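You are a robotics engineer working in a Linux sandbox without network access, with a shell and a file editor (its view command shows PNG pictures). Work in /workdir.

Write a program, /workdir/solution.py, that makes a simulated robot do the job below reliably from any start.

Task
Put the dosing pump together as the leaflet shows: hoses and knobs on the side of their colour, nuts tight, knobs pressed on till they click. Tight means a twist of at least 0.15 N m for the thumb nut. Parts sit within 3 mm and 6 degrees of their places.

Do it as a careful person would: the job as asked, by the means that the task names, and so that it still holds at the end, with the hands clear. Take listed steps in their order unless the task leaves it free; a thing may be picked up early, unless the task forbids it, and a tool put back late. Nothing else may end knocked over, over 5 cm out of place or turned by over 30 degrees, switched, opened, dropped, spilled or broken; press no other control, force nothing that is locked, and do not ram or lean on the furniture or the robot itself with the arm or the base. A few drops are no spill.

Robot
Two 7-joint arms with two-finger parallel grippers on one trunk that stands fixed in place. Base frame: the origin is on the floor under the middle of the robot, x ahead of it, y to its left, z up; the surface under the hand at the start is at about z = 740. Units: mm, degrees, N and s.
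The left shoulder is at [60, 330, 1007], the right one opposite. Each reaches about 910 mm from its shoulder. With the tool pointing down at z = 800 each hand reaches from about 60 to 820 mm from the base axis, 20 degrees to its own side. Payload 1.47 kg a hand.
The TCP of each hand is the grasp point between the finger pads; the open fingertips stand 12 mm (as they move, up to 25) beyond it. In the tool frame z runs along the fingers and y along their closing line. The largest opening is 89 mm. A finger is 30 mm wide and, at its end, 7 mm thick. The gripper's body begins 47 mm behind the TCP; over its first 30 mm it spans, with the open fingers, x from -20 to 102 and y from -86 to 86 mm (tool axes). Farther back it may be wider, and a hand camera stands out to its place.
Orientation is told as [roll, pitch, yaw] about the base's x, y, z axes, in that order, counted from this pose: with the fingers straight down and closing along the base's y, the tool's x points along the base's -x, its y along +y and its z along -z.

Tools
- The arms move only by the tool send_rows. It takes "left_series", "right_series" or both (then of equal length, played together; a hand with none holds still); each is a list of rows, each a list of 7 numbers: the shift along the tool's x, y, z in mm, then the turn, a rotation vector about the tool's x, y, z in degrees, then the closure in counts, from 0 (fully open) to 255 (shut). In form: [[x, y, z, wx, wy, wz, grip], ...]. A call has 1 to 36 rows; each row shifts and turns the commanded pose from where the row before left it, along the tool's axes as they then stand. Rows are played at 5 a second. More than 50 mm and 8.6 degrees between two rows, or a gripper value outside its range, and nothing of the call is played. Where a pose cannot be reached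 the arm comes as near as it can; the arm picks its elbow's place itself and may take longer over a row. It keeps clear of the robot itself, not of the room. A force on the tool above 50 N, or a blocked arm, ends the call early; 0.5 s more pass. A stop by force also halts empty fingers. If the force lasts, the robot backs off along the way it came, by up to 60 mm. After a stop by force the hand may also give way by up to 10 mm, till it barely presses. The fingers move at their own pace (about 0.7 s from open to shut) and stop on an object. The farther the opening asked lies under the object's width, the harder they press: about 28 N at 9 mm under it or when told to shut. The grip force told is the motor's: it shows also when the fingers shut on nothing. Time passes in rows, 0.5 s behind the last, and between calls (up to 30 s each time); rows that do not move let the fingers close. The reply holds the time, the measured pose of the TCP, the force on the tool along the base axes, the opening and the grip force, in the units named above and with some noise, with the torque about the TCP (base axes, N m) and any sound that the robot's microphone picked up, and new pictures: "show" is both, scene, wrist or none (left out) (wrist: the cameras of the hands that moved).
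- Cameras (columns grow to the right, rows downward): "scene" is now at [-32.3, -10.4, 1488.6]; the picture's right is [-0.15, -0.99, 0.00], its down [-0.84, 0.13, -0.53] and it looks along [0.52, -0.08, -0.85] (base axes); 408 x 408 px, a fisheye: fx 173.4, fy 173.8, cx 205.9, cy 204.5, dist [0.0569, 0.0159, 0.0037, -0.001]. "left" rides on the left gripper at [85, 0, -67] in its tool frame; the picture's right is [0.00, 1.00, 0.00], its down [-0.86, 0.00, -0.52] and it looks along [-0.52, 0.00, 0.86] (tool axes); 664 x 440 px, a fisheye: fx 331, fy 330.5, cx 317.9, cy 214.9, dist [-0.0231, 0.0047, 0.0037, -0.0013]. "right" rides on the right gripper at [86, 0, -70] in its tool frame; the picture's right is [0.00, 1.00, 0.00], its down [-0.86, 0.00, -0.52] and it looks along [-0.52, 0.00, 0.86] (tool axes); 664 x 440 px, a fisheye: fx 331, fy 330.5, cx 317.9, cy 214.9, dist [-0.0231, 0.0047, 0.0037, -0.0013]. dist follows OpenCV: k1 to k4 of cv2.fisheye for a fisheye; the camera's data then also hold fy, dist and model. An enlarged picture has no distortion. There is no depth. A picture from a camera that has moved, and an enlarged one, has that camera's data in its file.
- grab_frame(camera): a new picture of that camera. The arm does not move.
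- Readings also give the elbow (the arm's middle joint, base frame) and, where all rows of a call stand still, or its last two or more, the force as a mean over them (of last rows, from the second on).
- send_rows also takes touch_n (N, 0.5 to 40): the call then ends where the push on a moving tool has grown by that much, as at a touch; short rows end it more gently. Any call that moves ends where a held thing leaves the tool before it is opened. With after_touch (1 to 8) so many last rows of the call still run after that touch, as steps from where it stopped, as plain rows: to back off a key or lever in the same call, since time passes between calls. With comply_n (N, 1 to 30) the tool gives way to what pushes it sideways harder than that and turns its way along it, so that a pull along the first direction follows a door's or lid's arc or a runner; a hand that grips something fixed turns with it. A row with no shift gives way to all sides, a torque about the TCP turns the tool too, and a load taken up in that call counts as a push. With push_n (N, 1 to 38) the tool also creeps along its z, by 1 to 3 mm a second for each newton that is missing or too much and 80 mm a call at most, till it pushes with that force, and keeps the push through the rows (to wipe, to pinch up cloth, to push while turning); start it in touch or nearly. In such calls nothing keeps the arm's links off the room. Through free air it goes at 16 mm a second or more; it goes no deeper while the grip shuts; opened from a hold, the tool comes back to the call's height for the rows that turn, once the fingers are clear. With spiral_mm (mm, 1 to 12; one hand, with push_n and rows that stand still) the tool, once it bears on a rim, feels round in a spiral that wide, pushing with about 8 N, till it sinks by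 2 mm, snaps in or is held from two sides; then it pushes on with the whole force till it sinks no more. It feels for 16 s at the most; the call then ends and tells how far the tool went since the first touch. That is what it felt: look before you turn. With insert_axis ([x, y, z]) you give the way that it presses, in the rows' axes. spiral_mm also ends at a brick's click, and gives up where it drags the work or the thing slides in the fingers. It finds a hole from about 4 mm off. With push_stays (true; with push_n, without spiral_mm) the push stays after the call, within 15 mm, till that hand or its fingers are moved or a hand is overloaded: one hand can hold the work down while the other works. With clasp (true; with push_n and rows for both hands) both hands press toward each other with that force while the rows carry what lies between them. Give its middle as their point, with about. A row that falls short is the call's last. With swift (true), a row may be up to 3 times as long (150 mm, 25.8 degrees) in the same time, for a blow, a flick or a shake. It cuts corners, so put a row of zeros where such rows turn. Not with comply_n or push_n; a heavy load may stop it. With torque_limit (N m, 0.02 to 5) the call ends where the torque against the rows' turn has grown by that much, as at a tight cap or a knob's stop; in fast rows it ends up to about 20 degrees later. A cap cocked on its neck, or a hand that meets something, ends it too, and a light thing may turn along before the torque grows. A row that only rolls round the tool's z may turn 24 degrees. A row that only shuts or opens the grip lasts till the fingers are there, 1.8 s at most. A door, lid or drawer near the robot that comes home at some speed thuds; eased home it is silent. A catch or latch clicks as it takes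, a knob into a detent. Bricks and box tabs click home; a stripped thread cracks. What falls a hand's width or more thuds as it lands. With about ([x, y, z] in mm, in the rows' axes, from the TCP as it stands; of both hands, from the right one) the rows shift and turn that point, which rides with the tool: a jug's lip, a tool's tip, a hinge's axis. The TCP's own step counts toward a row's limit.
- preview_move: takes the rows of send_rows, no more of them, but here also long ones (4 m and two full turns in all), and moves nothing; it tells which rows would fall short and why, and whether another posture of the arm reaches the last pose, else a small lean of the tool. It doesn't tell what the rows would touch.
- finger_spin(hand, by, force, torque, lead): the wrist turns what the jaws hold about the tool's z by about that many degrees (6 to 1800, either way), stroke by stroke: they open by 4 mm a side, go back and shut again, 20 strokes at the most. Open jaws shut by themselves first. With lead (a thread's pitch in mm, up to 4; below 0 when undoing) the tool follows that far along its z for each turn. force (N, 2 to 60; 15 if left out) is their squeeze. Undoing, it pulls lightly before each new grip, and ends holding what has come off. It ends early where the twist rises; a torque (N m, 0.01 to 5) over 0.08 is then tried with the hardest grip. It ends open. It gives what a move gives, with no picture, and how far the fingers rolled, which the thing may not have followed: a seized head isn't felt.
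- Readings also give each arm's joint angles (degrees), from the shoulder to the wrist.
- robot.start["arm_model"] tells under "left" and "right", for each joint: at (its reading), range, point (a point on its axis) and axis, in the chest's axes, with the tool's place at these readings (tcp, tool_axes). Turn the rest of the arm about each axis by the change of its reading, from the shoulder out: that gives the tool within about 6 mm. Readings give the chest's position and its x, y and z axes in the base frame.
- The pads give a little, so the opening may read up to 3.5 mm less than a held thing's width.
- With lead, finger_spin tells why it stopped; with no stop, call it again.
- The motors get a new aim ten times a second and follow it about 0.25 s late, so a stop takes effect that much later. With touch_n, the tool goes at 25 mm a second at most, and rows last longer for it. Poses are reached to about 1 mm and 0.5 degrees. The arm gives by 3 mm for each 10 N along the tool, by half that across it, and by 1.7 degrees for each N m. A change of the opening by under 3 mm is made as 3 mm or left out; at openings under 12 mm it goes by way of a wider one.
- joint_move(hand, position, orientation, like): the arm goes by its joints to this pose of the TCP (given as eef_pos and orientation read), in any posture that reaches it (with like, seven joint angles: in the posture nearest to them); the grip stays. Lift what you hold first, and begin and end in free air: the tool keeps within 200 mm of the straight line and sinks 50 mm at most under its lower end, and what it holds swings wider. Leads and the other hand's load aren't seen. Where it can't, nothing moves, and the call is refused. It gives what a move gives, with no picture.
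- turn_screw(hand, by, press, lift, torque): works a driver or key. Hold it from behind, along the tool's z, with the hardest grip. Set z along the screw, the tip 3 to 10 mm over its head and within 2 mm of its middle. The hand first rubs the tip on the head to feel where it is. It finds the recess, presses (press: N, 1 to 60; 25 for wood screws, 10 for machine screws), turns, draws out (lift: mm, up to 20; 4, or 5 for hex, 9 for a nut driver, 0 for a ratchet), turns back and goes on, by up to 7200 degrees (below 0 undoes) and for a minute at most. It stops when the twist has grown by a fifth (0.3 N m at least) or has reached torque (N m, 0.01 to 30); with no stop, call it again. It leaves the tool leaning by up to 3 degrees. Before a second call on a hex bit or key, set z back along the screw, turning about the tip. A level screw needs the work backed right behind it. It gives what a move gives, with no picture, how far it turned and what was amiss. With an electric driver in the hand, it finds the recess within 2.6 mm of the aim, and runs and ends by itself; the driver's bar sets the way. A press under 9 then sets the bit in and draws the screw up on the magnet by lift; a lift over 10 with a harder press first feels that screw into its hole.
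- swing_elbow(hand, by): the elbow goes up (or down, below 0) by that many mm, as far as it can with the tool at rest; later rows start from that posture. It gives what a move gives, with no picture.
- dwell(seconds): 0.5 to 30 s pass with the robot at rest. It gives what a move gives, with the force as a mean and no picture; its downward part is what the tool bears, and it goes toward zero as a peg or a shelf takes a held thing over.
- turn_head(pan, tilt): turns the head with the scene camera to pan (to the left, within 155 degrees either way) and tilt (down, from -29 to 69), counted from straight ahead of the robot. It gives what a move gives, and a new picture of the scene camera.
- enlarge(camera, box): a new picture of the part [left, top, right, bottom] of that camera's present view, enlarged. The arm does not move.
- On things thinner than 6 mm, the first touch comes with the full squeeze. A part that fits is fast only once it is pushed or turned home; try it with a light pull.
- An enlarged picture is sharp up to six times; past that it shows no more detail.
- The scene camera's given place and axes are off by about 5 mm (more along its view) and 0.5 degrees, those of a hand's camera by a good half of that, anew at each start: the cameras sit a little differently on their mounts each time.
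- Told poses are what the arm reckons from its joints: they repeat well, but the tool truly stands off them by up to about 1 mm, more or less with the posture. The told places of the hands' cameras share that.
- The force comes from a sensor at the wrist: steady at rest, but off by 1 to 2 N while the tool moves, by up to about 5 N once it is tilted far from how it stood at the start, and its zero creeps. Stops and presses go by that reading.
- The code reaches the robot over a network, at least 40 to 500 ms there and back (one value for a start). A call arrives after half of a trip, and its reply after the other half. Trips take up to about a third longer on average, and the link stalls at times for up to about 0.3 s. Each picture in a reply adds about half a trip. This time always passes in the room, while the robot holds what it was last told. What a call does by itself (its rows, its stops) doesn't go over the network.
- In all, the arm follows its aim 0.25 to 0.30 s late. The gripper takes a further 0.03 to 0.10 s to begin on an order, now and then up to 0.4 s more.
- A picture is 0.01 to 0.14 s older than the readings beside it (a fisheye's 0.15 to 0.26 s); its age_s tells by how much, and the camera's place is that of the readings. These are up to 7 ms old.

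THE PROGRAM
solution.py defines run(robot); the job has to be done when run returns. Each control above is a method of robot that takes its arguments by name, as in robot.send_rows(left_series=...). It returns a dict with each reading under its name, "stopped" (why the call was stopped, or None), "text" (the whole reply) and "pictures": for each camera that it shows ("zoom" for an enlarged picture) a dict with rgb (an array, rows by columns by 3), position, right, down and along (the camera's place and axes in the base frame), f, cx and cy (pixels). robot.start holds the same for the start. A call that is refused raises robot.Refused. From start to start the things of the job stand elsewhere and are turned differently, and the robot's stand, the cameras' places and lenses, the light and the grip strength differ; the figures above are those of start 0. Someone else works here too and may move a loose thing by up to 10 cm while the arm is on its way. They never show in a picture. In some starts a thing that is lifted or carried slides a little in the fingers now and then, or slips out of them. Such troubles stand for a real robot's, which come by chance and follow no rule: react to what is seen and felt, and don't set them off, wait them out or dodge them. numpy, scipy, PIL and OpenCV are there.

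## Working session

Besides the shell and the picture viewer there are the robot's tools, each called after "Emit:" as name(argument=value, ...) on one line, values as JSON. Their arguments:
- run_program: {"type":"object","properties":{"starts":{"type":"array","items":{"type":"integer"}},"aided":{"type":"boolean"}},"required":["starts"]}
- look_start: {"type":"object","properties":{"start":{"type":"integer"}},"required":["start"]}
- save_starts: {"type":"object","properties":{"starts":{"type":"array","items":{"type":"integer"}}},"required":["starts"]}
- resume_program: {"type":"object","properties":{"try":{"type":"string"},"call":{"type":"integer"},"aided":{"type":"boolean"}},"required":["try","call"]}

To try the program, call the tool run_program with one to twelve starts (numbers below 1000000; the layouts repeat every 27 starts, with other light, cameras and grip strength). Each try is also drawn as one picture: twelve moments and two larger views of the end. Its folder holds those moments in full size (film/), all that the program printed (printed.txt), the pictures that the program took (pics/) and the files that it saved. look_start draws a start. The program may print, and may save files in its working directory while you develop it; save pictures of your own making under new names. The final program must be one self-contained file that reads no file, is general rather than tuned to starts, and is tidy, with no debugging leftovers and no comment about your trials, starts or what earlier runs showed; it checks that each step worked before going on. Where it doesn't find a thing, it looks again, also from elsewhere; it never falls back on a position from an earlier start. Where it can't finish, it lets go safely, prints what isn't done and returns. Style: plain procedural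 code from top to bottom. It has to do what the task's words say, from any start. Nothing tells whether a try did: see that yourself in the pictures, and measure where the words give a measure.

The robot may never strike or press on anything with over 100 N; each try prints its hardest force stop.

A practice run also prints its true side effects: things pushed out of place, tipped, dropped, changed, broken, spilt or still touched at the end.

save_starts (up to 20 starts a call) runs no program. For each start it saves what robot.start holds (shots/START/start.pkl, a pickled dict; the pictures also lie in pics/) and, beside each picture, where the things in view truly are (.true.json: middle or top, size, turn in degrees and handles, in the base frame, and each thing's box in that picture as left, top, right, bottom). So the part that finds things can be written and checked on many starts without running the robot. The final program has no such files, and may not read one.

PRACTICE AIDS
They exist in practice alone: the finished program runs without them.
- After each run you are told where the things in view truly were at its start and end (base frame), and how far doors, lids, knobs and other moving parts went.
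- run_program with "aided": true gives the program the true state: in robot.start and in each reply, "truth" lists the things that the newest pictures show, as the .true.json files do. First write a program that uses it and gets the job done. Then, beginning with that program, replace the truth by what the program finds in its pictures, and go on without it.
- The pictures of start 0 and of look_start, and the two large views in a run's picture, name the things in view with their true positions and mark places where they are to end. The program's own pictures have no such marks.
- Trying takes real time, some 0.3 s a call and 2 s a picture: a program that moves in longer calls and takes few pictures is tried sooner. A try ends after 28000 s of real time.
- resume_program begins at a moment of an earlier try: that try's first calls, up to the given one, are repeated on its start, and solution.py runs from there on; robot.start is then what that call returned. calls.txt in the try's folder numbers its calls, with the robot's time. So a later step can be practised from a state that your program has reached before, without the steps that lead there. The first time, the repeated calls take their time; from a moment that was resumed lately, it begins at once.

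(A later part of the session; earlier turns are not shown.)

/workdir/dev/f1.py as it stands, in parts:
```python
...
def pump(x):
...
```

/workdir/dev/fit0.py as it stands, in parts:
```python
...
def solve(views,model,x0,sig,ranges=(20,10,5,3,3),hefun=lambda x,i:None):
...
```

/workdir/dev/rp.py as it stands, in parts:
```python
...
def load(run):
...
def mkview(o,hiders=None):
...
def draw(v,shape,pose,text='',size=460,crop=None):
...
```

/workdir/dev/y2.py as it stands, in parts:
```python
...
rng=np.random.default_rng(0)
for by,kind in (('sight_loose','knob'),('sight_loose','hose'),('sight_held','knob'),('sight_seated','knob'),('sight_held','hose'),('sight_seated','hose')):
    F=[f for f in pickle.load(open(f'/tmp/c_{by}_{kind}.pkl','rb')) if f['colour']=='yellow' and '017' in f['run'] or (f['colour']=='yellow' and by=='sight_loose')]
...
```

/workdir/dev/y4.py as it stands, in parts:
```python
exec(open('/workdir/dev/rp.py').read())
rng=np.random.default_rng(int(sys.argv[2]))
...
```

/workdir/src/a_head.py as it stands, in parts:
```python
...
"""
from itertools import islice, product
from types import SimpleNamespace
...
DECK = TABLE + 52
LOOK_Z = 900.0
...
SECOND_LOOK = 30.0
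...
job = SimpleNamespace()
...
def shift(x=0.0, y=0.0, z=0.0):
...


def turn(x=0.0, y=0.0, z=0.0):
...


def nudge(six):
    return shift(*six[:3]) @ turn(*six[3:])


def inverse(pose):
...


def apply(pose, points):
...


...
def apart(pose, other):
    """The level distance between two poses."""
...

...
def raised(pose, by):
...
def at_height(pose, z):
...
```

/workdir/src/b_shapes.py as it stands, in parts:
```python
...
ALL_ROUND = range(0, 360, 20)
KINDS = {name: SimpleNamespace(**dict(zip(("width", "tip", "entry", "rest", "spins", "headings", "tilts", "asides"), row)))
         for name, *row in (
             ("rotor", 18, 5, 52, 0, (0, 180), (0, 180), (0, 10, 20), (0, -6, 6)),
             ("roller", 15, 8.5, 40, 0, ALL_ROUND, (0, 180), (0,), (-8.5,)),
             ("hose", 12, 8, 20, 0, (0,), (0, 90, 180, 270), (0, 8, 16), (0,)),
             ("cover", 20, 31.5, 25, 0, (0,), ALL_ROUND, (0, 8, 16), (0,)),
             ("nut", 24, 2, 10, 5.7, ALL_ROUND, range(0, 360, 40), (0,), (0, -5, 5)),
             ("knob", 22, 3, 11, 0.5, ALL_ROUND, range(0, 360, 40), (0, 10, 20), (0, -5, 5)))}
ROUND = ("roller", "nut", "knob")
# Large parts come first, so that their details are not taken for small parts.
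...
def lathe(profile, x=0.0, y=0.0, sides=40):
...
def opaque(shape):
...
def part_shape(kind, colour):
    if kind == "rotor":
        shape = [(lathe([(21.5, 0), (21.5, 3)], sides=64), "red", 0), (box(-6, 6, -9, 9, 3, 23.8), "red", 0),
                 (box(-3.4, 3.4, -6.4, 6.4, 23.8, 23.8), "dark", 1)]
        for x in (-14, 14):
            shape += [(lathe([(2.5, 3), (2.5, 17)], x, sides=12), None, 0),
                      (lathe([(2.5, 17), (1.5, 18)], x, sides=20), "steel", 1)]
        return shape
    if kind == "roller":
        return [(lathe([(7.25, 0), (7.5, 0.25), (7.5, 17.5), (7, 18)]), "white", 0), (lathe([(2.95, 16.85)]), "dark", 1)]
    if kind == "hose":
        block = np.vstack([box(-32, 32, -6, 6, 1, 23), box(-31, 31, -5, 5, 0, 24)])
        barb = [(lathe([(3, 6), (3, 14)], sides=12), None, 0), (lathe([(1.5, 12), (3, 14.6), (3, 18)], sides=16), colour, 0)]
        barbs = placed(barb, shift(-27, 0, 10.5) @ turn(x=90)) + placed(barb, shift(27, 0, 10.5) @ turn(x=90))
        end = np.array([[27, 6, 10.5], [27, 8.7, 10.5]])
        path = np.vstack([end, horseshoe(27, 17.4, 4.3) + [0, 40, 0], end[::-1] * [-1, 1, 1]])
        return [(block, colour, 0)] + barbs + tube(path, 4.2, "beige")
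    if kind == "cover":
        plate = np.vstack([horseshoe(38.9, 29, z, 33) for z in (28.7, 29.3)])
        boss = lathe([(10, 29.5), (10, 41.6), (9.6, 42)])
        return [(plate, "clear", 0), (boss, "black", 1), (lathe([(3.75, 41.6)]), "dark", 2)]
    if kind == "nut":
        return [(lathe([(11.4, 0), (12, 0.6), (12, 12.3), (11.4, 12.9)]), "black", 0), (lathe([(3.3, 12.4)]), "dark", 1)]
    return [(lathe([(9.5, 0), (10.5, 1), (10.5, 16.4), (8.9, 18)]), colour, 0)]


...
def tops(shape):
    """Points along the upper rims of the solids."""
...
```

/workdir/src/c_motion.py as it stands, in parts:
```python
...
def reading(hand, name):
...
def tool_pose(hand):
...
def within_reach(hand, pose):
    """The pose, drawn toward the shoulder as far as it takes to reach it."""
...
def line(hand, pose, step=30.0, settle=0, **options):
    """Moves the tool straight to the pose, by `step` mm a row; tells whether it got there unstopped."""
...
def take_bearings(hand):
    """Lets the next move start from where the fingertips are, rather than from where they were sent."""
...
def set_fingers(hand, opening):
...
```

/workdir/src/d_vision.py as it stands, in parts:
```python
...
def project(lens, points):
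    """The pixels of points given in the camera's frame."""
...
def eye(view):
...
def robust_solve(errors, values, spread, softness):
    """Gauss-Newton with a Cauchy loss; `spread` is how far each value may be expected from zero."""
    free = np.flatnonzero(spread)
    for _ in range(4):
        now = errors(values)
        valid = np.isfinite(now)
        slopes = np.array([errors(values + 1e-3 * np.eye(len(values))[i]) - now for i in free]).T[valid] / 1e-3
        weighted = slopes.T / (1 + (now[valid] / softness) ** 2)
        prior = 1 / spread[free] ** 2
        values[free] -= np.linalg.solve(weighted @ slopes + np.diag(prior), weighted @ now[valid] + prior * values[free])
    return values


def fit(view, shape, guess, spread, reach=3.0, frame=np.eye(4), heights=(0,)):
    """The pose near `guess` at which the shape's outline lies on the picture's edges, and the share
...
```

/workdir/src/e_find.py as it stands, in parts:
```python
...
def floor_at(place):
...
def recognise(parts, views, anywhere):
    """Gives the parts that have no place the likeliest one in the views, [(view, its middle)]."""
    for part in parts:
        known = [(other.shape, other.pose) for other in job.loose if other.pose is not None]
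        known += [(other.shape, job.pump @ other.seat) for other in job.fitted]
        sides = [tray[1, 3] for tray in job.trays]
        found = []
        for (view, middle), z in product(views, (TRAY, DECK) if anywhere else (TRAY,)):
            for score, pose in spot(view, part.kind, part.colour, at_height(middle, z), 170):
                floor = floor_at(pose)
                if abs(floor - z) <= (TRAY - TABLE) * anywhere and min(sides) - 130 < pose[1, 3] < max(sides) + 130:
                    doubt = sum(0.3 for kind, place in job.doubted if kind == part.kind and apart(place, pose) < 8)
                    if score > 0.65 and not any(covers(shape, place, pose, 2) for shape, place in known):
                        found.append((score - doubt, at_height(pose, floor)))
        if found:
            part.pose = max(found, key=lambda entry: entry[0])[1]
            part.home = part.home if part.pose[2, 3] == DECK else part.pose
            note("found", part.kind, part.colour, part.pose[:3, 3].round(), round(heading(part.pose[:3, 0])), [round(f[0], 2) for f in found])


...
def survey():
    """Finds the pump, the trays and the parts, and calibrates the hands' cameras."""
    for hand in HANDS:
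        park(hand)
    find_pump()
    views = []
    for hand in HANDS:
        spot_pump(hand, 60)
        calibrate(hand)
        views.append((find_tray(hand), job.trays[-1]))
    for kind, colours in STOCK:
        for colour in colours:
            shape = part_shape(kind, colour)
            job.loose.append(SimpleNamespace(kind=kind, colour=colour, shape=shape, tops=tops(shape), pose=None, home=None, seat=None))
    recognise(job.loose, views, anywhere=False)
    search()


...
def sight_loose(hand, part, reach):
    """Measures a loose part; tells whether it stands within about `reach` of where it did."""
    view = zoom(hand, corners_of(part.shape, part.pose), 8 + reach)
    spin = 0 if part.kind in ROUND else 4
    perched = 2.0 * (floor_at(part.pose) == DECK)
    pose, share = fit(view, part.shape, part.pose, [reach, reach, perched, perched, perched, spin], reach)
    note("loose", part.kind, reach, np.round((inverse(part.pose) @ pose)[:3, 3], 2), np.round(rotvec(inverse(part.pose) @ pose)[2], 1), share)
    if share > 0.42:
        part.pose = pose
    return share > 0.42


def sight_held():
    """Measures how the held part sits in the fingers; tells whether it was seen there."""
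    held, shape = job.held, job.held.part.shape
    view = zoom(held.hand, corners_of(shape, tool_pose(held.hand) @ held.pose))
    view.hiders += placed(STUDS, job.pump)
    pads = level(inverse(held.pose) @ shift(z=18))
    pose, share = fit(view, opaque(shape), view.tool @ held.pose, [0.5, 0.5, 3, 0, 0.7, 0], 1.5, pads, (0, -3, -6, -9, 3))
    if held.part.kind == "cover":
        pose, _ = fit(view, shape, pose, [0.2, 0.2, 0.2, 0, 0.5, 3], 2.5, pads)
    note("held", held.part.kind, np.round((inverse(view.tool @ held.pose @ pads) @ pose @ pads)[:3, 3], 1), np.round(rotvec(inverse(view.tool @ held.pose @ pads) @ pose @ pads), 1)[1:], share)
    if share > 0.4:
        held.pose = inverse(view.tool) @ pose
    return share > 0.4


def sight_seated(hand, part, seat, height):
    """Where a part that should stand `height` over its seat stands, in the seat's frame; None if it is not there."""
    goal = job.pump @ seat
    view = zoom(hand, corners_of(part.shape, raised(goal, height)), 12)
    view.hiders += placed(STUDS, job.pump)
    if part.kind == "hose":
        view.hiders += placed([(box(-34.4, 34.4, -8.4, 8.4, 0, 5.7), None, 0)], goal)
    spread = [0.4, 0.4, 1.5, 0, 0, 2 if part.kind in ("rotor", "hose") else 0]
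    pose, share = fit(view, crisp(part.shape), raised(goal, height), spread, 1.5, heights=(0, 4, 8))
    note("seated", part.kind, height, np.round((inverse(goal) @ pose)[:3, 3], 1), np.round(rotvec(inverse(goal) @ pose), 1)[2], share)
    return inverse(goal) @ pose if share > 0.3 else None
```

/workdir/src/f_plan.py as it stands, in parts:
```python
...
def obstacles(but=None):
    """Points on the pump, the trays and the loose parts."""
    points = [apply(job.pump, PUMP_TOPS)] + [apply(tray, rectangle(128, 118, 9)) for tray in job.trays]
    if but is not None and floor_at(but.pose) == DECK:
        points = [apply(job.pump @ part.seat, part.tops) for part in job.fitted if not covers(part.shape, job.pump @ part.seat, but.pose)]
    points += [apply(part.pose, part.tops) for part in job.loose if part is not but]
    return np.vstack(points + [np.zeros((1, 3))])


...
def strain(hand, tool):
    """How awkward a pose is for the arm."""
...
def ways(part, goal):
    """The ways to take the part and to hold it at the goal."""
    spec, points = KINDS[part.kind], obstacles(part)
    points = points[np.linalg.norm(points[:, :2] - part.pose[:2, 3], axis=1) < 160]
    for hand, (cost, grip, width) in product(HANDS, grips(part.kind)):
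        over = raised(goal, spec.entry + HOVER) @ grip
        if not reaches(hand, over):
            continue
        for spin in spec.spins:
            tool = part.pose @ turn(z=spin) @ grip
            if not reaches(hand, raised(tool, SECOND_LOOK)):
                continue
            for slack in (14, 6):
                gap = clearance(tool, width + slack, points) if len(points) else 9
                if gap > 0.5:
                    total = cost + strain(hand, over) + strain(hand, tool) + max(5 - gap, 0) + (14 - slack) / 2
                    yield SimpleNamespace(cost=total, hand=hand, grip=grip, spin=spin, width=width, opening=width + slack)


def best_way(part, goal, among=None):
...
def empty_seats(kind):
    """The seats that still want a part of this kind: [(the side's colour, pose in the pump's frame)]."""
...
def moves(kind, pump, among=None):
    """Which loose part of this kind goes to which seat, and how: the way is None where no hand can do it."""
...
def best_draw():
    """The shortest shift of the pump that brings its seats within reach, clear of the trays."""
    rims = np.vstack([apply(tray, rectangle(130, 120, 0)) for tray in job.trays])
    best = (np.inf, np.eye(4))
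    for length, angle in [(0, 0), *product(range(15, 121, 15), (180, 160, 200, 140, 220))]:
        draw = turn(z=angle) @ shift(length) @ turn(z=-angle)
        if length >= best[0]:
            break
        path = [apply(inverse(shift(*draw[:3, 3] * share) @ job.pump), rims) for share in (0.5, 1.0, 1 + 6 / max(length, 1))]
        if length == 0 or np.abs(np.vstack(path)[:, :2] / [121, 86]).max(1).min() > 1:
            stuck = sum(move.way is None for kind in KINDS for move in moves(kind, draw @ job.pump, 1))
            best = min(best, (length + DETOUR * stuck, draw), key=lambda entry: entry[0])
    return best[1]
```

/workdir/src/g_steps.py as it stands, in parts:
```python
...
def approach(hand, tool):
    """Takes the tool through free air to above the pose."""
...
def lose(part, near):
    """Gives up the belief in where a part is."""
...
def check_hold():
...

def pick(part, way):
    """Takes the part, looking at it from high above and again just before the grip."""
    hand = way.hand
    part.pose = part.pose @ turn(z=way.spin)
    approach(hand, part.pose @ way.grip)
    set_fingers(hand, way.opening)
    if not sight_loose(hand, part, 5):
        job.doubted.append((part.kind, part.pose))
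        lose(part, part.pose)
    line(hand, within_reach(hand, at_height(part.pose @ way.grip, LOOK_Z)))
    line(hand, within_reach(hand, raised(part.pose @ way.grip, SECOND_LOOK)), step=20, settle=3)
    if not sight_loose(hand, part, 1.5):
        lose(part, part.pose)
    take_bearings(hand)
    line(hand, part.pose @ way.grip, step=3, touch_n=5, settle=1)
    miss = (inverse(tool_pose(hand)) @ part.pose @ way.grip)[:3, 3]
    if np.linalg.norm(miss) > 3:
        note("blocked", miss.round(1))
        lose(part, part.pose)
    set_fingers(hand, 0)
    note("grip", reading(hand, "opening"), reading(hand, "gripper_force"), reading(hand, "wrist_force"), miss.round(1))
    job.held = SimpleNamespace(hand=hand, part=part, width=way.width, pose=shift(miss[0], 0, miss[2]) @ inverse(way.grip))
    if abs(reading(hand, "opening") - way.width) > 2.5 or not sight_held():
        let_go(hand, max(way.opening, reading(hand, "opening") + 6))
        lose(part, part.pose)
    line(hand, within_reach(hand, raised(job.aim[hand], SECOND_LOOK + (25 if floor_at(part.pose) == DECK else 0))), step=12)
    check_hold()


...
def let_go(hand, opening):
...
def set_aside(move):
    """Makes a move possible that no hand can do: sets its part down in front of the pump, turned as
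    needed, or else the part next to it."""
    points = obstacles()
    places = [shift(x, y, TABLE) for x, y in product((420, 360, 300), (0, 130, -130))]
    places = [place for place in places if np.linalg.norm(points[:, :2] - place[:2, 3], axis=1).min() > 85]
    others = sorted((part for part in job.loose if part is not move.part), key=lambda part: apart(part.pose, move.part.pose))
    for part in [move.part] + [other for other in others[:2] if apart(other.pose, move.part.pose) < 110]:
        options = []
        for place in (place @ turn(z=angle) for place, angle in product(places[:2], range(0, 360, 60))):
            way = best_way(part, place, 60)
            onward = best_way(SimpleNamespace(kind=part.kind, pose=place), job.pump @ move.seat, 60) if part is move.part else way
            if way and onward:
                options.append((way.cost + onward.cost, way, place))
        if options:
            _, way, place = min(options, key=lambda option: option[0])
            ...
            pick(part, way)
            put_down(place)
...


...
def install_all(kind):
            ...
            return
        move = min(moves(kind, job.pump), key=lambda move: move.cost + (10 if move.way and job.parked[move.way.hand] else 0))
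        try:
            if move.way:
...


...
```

```bash
cd /workdir; cat > dev/e1.py <<'E'
exec(open('/workdir/dev/rp.py').read())
order=list(KINDS); R={}
for run in sorted(glob.glob('runs/017*'))[int(sys.argv[1])::2]:
    V,F=load(run); seen=set()
    for f in F:
        if f['id'] in seen or f['by']!='sight_seated' or f['kind']=='knob' and 0: continue
        seen.add(f['id'])
        for o in (f['v'],V.get(f['id']-1)):
            if o is None: continue
            job.pump=f['v']['pump']; job.fitted=[SimpleNamespace(kind=k,seat=s) for k,c,s in o['fitted']]+[SimpleNamespace(kind=f['kind'],seat=inverse(job.pump)@f['guess'])]
            for kind in order[order.index(f['kind']):][:2]:
                for colour,seat in empty_seats(kind):
                    goal=job.pump@seat; v=mkview(o)
                    px=project(v.lens,apply(inverse(eye(v))@goal,[0,0,10]))
                    if not (60<px[0]<600 and 60<px[1]<600) or apart(goal,o['tool'])>75: continue
                    zoom=lambda *a:v
                    part=SimpleNamespace(kind=kind,shape=part_shape(kind,colour))
                    def note(*a): R.setdefault(kind,[]).append((round(a[-1],2),run[-2:],o['id']))
                    sight_seated('left',part,seat,KINDS[kind].rest)
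for k,v in R.items(): print(k,len(v),sorted(v)[::-1][:6])
E
(timeout 560 python dev/e1.py 0 > /tmp/a.txt 2>&1 & timeout 560 python dev/e1.py 1 > /tmp/b.txt 2>&1; wait); cat /tmp/a.txt /tmp/b.txt
```

```text
roller 48 [(0.44, '90', 68), (0.37, '90', 184), (0.36, '92', 146), (0.33, '92', 68), (0.32, '86', 131), (0.31, '81', 174)]
hose 16 [(0.63, '90', 209), (0.63, '90', 146), (0.6, '86', 156), (0.55, '92', 145), (0.14, '81', 173), (0.1, '92', 172)]
cover 16 [(0.37, '81', 263), (0.37, '81', 236), (0.33, '92', 225), (0.33, '86', 262), (0.3, '81', 264), (0.29, '92', 251)]
nut 16 [(0.42, '90', 316), (0.42, '81', 290), (0.39, '90', 315), (0.36, '90', 288), (0.35, '90', 289), (0.34, '86', 289)]
knob 4 [(0.06, '81', 422), (0.0, '92', 422), (0.0, '90', 421), (0.0, '86', 420)]
roller 48 [(0.39, '94', 173), (0.32, '91', 174), (0.32, '85', 120), (0.31, '91', 121), (0.31, '85', 146), (0.31, '85', 119)]
hose 16 [(0.74, '85', 145), (0.64, '91', 199), (0.63, '94', 198), (0.62, '94', 145), (0.54, '87', 218), (0.44, '94', 172)]
cover 16 [(0.39, '85', 251), (0.33, '91', 225), (0.33, '85', 252), (0.32, '94', 224), (0.29, '87', 245), (0.28, '87', 271)]
nut 16 [(0.32, '85', 277), (0.3, '94', 306), (0.3, '87', 324), (0.29, '91', 306), (0.25, '94', 279), (0.25, '87', 325)]
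knob 4 [(0.23, '91', 411), (0.03, '85', 409), (0.0, '94', 411), (0.0, '87', 429)]
```

```bash
cd /workdir; rm -rf old3; cp -r src old3; python - <<'E'
import re
def sub(f,a,b,n=1):
    s=open('src/'+f).read(); assert s.count(a)>=1,(f,a); 
    if n==1: assert s.count(a)==1,(f,a,s.count(a))
    open('src/'+f,'w').write(s.replace(a,b))
sub('a_head.py','''def nudge(six):''','''def slide(angle, length):
    return shift(length * np.cos(np.radians(angle)), length * np.sin(np.radians(angle)))


def nudge(six):''')
sub('f_plan.py','draw = turn(z=angle) @ shift(length) @ turn(z=-angle)','draw = slide(angle, length)')
sub('e_find.py','''    spin = 0 if part.kind in ROUND else 4
    perched = 2.0 * (floor_at(part.pose) == DECK)
    pose, share = fit(view, part.shape, part.pose, [reach, reach, perched, perched, perched, spin], reach)
''','''    perched = 2.0 * (floor_at(part.pose) == DECK)
    spread = [reach, reach, perched, perched, perched, 0 if part.kind in ROUND else 4]
    pose, share = fit(view, part.shape, part.pose, spread, reach)
    if share < 0.75:
        # A strong inner edge can catch the outline a little off its place.
        again = [fit(view, part.shape, slide(angle, 1) @ pose, spread, 0.6) for angle in range(0, 360, 60)]
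        pose, share = max([(pose, share), *again], key=lambda entry: entry[1])
''')
sub('e_find.py','''    if share > 0.42:
        part.pose = pose
    return share > 0.42''','''    seen = share > (0.42 if perched else 0.5)
    if seen:
        part.pose = pose
    return seen''')
sub('e_find.py','if share > 0.3 else None','if share > 0.46 else None')
sub('e_find.py','doubt = sum(0.3 for kind, place in job.doubted if kind == part.kind and apart(place, pose) < 8)',
    'doubt = sum(0.3 for tool in job.failed if apart(tool, pose) < 12)')
for f in ('e_find.py','f_plan.py'):
    s=open('src/'+f).read(); s=re.sub(r'\bcovers\(','encloses(',s); open('src/'+f,'w').write(s)
sub('f_plan.py','''                    total = cost + strain(hand, over) + strain(hand, tool) + max(5 - gap, 0) + (14 - slack) / 2
''','''                    total = cost + strain(hand, over) + strain(hand, tool) + max(5 - gap, 0) + (14 - slack) / 2
                    total += sum(6 for old in job.failed if apart(old, tool) < 12 and old[:3, 0] @ tool[:3, 0] > 0.8)
''')
sub('g_steps.py','''def pick(part, way):
    """Takes the part, looking at it from high above and again just before the grip."""
    hand = way.hand
    part.pose = part.pose @ turn(z=way.spin)
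    approach(hand, part.pose @ way.grip)
    set_fingers(hand, way.opening)
    if not sight_loose(hand, part, 5):
        job.doubted.append((part.kind, part.pose))
        lose(part, part.pose)
    line(hand, within_reach(hand, at_height(part.pose @ way.grip, LOOK_Z)))
    line(hand, within_reach(hand, raised(part.pose @ way.grip, SECOND_LOOK)), step=20, settle=3)
    if not sight_loose(hand, part, 1.5):
        lose(part, part.pose)
    take_bearings(hand)
    line(hand, part.pose @ way.grip, step=3, touch_n=5, settle=1)
    miss = (inverse(tool_pose(hand)) @ part.pose @ way.grip)[:3, 3]
    if np.linalg.norm(miss) > 3:
        note("blocked", miss.round(1))
        lose(part, part.pose)
    set_fingers(hand, 0)
    note("grip", reading(hand, "opening"), reading(hand, "gripper_force"), reading(hand, "wrist_force"), miss.round(1))
    job.held = SimpleNamespace(hand=hand, part=part, width=way.width, pose=shift(miss[0], 0, miss[2]) @ inverse(way.grip))
    if abs(reading(hand, "opening") - way.width) > 2.5 or not sight_held():
        let_go(hand, max(way.opening, reading(hand, "opening") + 6))
        lose(part, part.pose)
    line(hand, within_reach(hand, raised(job.aim[hand], SECOND_LOOK + (25 if floor_at(part.pose) == DECK else 0))), step=12)
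    check_hold()
''','''def grasp(part, way):
    """Grips the part, looking at it from high above and again from close by; tells whether that worked."""
    hand = way.hand
    approach(hand, part.pose @ way.grip)
    set_fingers(hand, way.opening)
    if not sight_loose(hand, part, 5):
        return False
    line(hand, within_reach(hand, at_height(part.pose @ way.grip, LOOK_Z)))
    line(hand, within_reach(hand, raised(part.pose @ way.grip, SECOND_LOOK)), step=20, settle=3)
    if not sight_loose(hand, part, 1.5):
        return False
    take_bearings(hand)
    line(hand, part.pose @ way.grip, step=3, touch_n=5, settle=1)
    miss = (inverse(tool_pose(hand)) @ part.pose @ way.grip)[:3, 3]
    if np.linalg.norm(miss) > 3:
        note("blocked", miss.round(1))
        return False
    set_fingers(hand, 0)
    note("grip", reading(hand, "opening"), reading(hand, "gripper_force"), reading(hand, "wrist_force"), miss.round(1))
    in_hand = shift(miss[0], 0, miss[2]) @ inverse(way.grip)
    job.held = SimpleNamespace(hand=hand, part=part, width=way.width, pose=in_hand)
    if abs(reading(hand, "opening") - way.width) > 2.5 or not sight_held():
        let_go(hand, max(way.opening, reading(hand, "opening") + 6))
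    return job.held is not None


def pick(part, way):
    """Takes the part and lifts it clear of what it stood on."""
    part.pose = part.pose @ turn(z=way.spin)
    if not grasp(part, way):
        job.failed.append(part.pose @ way.grip)
        lose(part, part.pose)
    lift = SECOND_LOOK + (25 if floor_at(part.pose) == DECK else 0)
    line(way.hand, within_reach(way.hand, raised(job.aim[way.hand], lift)), step=12)
    check_hold()
''')
sub('g_steps.py','job.doubted','job.failed')
E
grep -n "doubted" src/*; awk 'length>120 && !/note\(/ {print FILENAME": "FNR": "length}' src/*.py
```

```text
src/b_shapes.py: 14: 123
src/b_shapes.py: 101: 121
src/b_shapes.py: 104: 125
src/b_shapes.py: 114: 121
src/d_vision.py: 210: 121
src/e_find.py: 135: 135
src/e_find.py: 184: 122
src/f_plan.py: 20: 140
src/f_plan.py: 58: 122
src/f_plan.py: 96: 125
src/g_steps.py: 127: 125
src/g_steps.py: 132: 130
src/g_steps.py: 265: 125
```

```bash
cd /workdir; python - <<'E'
def sub(f,a,b):
    s=open('src/'+f).read(); assert s.count(a)==1,(f,a,s.count(a))
    open('src/'+f,'w').write(s.replace(a,b))
sub('b_shapes.py','''KINDS = {name: SimpleNamespace(**dict(zip(("width", "tip", "entry", "rest", "spins", "headings", "tilts", "asides"), row)))
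         for name, *row in (
             ("rotor", 18, 5, 52, 0, (0, 180), (0, 180), (0, 10, 20), (0, -6, 6)),
             ("roller", 15, 8.5, 40, 0, ALL_ROUND, (0, 180), (0,), (-8.5,)),
             ("hose", 12, 8, 20, 0, (0,), (0, 90, 180, 270), (0, 8, 16), (0,)),
             ("cover", 20, 31.5, 25, 0, (0,), ALL_ROUND, (0, 8, 16), (0,)),
             ("nut", 24, 2, 10, 5.7, ALL_ROUND, range(0, 360, 40), (0,), (0, -5, 5)),
             ("knob", 22, 3, 11, 0.5, ALL_ROUND, range(0, 360, 40), (0, 10, 20), (0, -5, 5)))}
''','''Kind = namedtuple("Kind", "width tip entry rest spins headings tilts asides")
KINDS = {"rotor": Kind(18, 5, 52, 0, (0, 180), (0, 180), (0, 10, 20), (0, -6, 6)),
         "roller": Kind(15, 8.5, 40, 0, ALL_ROUND, (0, 180), (0,), (-8.5,)),
         "hose": Kind(12, 8, 20, 0, (0,), (0, 90, 180, 270), (0, 8, 16), (0,)),
         "cover": Kind(20, 31.5, 25, 0, (0,), ALL_ROUND, (0, 8, 16), (0,)),
         "nut": Kind(24, 2, 10, 5.7, ALL_ROUND, range(0, 360, 40), (0,), (0, -5, 5)),
         "knob": Kind(22, 3, 11, 0.5, ALL_ROUND, range(0, 360, 40), (0, 10, 20), (0, -5, 5))}
''')
sub('a_head.py','from itertools import','from collections import namedtuple\nfrom itertools import')
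sub('b_shapes.py','''        return [(lathe([(7.25, 0), (7.5, 0.25), (7.5, 17.5), (7, 18)]), "white", 0), (lathe([(2.95, 16.85)]), "dark", 1)]
''','''        body = lathe([(7.25, 0), (7.5, 0.25), (7.5, 17.5), (7, 18)])
        return [(body, "white", 0), (lathe([(2.95, 16.85)]), "dark", 1)]
''')
sub('b_shapes.py','''        barb = [(lathe([(3, 6), (3, 14)], sides=12), None, 0), (lathe([(1.5, 12), (3, 14.6), (3, 18)], sides=16), colour, 0)]
''','''        barb = [(lathe([(3, 6), (3, 14)], sides=12), None, 0),
                (lathe([(1.5, 12), (3, 14.6), (3, 18)], sides=16), colour, 0)]
''')
sub('b_shapes.py','''        return [(lathe([(11.4, 0), (12, 0.6), (12, 12.3), (11.4, 12.9)]), "black", 0), (lathe([(3.3, 12.4)]), "dark", 1)]
''','''        body = lathe([(11.4, 0), (12, 0.6), (12, 12.3), (11.4, 12.9)])
        return [(body, "black", 0), (lathe([(3.3, 12.4)]), "dark", 1)]
''')
sub('d_vision.py','''        values[free] -= np.linalg.solve(weighted @ slopes + np.diag(prior), weighted @ now[valid] + prior * values[free])
''','''        gradient = weighted @ now[valid] + prior * values[free]
        values[free] -= np.linalg.solve(weighted @ slopes + np.diag(prior), gradient)
''')
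sub('e_find.py','''            job.loose.append(SimpleNamespace(kind=kind, colour=colour, shape=shape, tops=tops(shape), pose=None, home=None, seat=None))
''','''            job.loose.append(SimpleNamespace(kind=kind, colour=colour, shape=shape, tops=tops(shape),
                                             pose=None, home=None, seat=None))
''')
sub('e_find.py','''    pose, share = fit(view, opaque(shape), view.tool @ held.pose, [0.5, 0.5, 3, 0, 0.7, 0], 1.5, pads, (0, -3, -6, -9, 3))
''','''    slides = (0, -3, -6, -9, 3)
    pose, share = fit(view, opaque(shape), view.tool @ held.pose, [0.5, 0.5, 3, 0, 0.7, 0], 1.5, pads, slides)
''')
sub('f_plan.py','''        points = [apply(job.pump @ part.seat, part.tops) for part in job.fitted if not encloses(part.shape, job.pump @ part.seat, but.pose)]
''','''        points = [apply(job.pump @ part.seat, part.tops) for part in job.fitted
                  if not encloses(part.shape, job.pump @ part.seat, but.pose)]
''')
sub('f_plan.py','''                    yield SimpleNamespace(cost=total, hand=hand, grip=grip, spin=spin, width=width, opening=width + slack)
''','''                    yield SimpleNamespace(cost=total, hand=hand, grip=grip, spin=spin, width=width,
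                                          opening=width + slack)
''')
sub('f_plan.py','''        path = [apply(inverse(shift(*draw[:3, 3] * share) @ job.pump), rims) for share in (0.5, 1.0, 1 + 6 / max(length, 1))]
''','''        path = [apply(inverse(slide(angle, way) @ job.pump), rims) for way in (length / 2, length, length + 6)]
''')
sub('g_steps.py','''    others = sorted((part for part in job.loose if part is not move.part), key=lambda part: apart(part.pose, move.part.pose))
    for part in [move.part] + [other for other in others[:2] if apart(other.pose, move.part.pose) < 110]:
        options = []
        for place in (place @ turn(z=angle) for place, angle in product(places[:2], range(0, 360, 60))):
            way = best_way(part, place, 60)
            onward = best_way(SimpleNamespace(kind=part.kind, pose=place), job.pump @ move.seat, 60) if part is move.part else way
''','''    near = [part for part in job.loose if apart(part.pose, move.part.pose) < 110]
    for part in sorted(near, key=lambda part: apart(part.pose, move.part.pose))[:3]:
        options = []
        for place in (place @ turn(z=angle) for place, angle in product(places[:2], range(0, 360, 60))):
            way = onward = best_way(part, place, 60)
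            if part is move.part:
                onward = best_way(SimpleNamespace(kind=part.kind, pose=place), job.pump @ move.seat, 60)
''')
sub('g_steps.py','''        move = min(moves(kind, job.pump), key=lambda move: move.cost + (10 if move.way and job.parked[move.way.hand] else 0))
''','''        # The hand that is out already goes on while it has work.
        move = min(moves(kind, job.pump), key=lambda move: move.cost + 10 * (not move.way or job.parked[move.way.hand]))
''')
E
awk 'length>120 && !/note\(/ {print FILENAME": "FNR": "length}' src/*.py; cat build.sh; cat > final.sh <<'E'
#!/bin/bash
# the program without the development hooks
cd /workdir; cat src/[a-y]_*.py | grep -v '^ *note(' | python -c "import sys; sys.stdout.write(sys.stdin.read().rstrip('\n')+'\n')" > ${1:-solution.py}; python -m py_compile ${1:-solution.py}
E
chmod +x final.sh; ./final.sh /tmp/final.py; python -m pyflakes /tmp/final.py 2>&1 | head; wc -l /tmp/final.py; sed -i 's/job.doubted/job.failed/' dev/*.py; ./build.sh; (timeout 500 python dev/plan1.py 0 > /tmp/a.txt 2>&1 & timeout 500 python dev/plan1.py 1 > /tmp/b.txt 2>&1; wait); sort -n /tmp/a.txt /tmp/b.txt
```

```text
#!/bin/sh
cd /workdir; cat src/[a-y]_*.py dev/hooks.py "$@" > solution.py; python3 -c "import ast;ast.parse(open('solution.py').read())"; python3 -m pyflakes solution.py 2>/dev/null | head; wc -l solution.py
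python3.13: No module named pyflakes
1263 /tmp/final.py
1324 solution.py
 0 z792 0 draw [0. 0.] 0s rot:l1,r0 rol:l1,l2,r0,r2 hos:l1,r1 cov:l0,r0 nut:l0,r0 kno:l0,r0  1s
 1 z792 676 draw [0. 0.] 0s rot:l1,r1 rol:l0,l2,r1,r2 hos:l1,r1 cov:l1,r0 nut:l0,r0 kno:l0,r0  1s
 2 z792 1 draw [0. 0.] 0s rot:l0,r1 rol:l0,l2,r2,r1 hos:l1,r1 cov:l1,r0 nut:l0,r0 kno:l1,r0  1s
 3 z792 0 draw [0. 0.] 0s rot:r1,r1 rol:l0,l0,r0,r0 hos:l3,r1 cov:l1,r1 nut:l0,r0 kno:l3t10,r0  1s
 4 z792 0 draw [0. 0.] 0s rot:r0,r1 rol:l0,l0,r0,r0 hos:l1,r1 cov:l1,r1 nut:l0,r0 kno:l0,r0  1s
 5 z792 0 draw [0. 0.] 0s rot:l1,r1 rol:l0,l2,r2,r0 hos:l1,r1 cov:l1,r0 nut:l0,r0 kno:l0,r0  1s
 6 z792 0 draw [0. 0.] 0s rot:r1,r1 rol:r2,l0,r0,r0 hos:l1,r1 cov:l0,r0 nut:l0,r0 kno:l0,r0  1s
 7 z792 152 draw [-30.   0.] 0s rot:l1,r1 rol:l0,l2,r1,r1 hos:l9t16,r1 cov:l1,r2 nut:l0,r0 kno:l5t20,r1  0s
 8 z792 113 draw [-70.  26.] 1s rot:r2,r1 rol:r5,l3,r1,r1 hos:l2,r1 cov:l2t8,r1 nut:l2,r0 kno:l0,r0  1s
 9 z792 0 draw [0. 0.] 0s rot:l0,r1 rol:l0,l2,r1,r1 hos:l1,r1 cov:l0,r0 nut:l0,r0 kno:l0,r0  1s
10 z792 0 draw [0. 0.] 0s rot:r1,r1 rol:l0,l2,r2,r0 hos:l4,r1 cov:l0,r1 nut:l0,r0 kno:l0,r0  1s
11 z792 0 draw [0. 0.] 0s rot:r0,r1 rol:l2,l1,r0,r0 hos:l2,r1 cov:l0,r1 nut:l0,r0 kno:l0,r0  1s
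12 z792 0 draw [-120.    0.] 1s rot:l2,r1 rol:l2,l2,r1,r0 hos:l5t8,r3 cov:l3t8,r4t8 nut:l1,r0 kno:l0,r0  1s
13 z792 0 draw [0. 0.] 0s rot:r0,r1 rol:l0,l2,r0,r2 hos:l2,r1 cov:l0,r1 nut:l0,r0 kno:l0,r0  1s
14 z792 0 draw [0. 0.] 0s rot:l0,r1 rol:l0,l2,r2,r0 hos:l1,r1 cov:l1,r0 nut:l0,r0 kno:l0,r0  1s
15 z792 0 draw [0. 0.] 0s rot:l2,r1 rol:l2,l2,r0,r2 hos:l1,r5t16 cov:l2,r0 nut:l1,r0 kno:l3t10,r3t10  0s
16 z792 0 draw [0. 0.] 0s rot:l1,r1 rol:l0,l2,r0,r1 hos:l1,r1 cov:l0,r1 nut:l0,r0 kno:l0,r0  1s
17 z792 0 draw [0. 0.] 0s rot:r0,r1 rol:l2,l1,r1,r0 hos:l1,r1 cov:l1,r0 nut:l0,r0 kno:l2,r0  1s
18 z792 0 draw [-56.  21.] 1s rot:l3,r1 rol:l2,l3,r2,r0 hos:l1,r1 cov:l2t8,r0 nut:l2,r0 kno:l0,r0  1s
19 z792 0 draw [0. 0.] 0s rot:r0,r1 rol:r2,l2,r0,r0 hos:r5t8,r1 cov:l1,r1 nut:l1,r0 kno:l3t10,r0  1s
20 z792 0 draw [0. 0.] 0s rot:r1,r1 rol:r1,l0,r1,r1 hos:l1,r1 cov:l0,r0 nut:l0,r0 kno:l0,r0  1s
21 z792 1 draw [0. 0.] 0s rot:l1,l0 rol:l0,l0,r2,r2 hos:l1,r1 cov:l0,r1 nut:l0,r0 kno:l0,r0  1s
22 z792 0 draw [0. 0.] 0s rot:l1,r1 rol:l0,l1,r1,r0 hos:l1,r3 cov:l1,r1 nut:l0,r0 kno:l0,r2  1s
23 z792 1 draw [0. 0.] 0s rot:l1,r2 rol:l0,l2,r1,r1 hos:l1,r2 cov:l0,r0 nut:l0,r0 kno:l0,r0  1s
24 z792 0 draw [0. 0.] 0s rot:l1,r1 rol:l0,l1,r0,r2 hos:l1,r1 cov:l1,r0 nut:l0,r0 kno:l0,r0  1s
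25 z792 100 draw [-85. -31.] 1s rot:l1,r1 rol:l2,l0,r0,r2 hos:l3,r8t8E cov:l5t8,r3t8 nut:l0,r0 kno:l0,r0  1s
26 z792 0 draw [0. 0.] 0s rot:r1,r1 rol:r1,l1,r0,r1 hos:l1,r1 cov:l0,r0 nut:l0,r0 kno:l0,r0  1s
```

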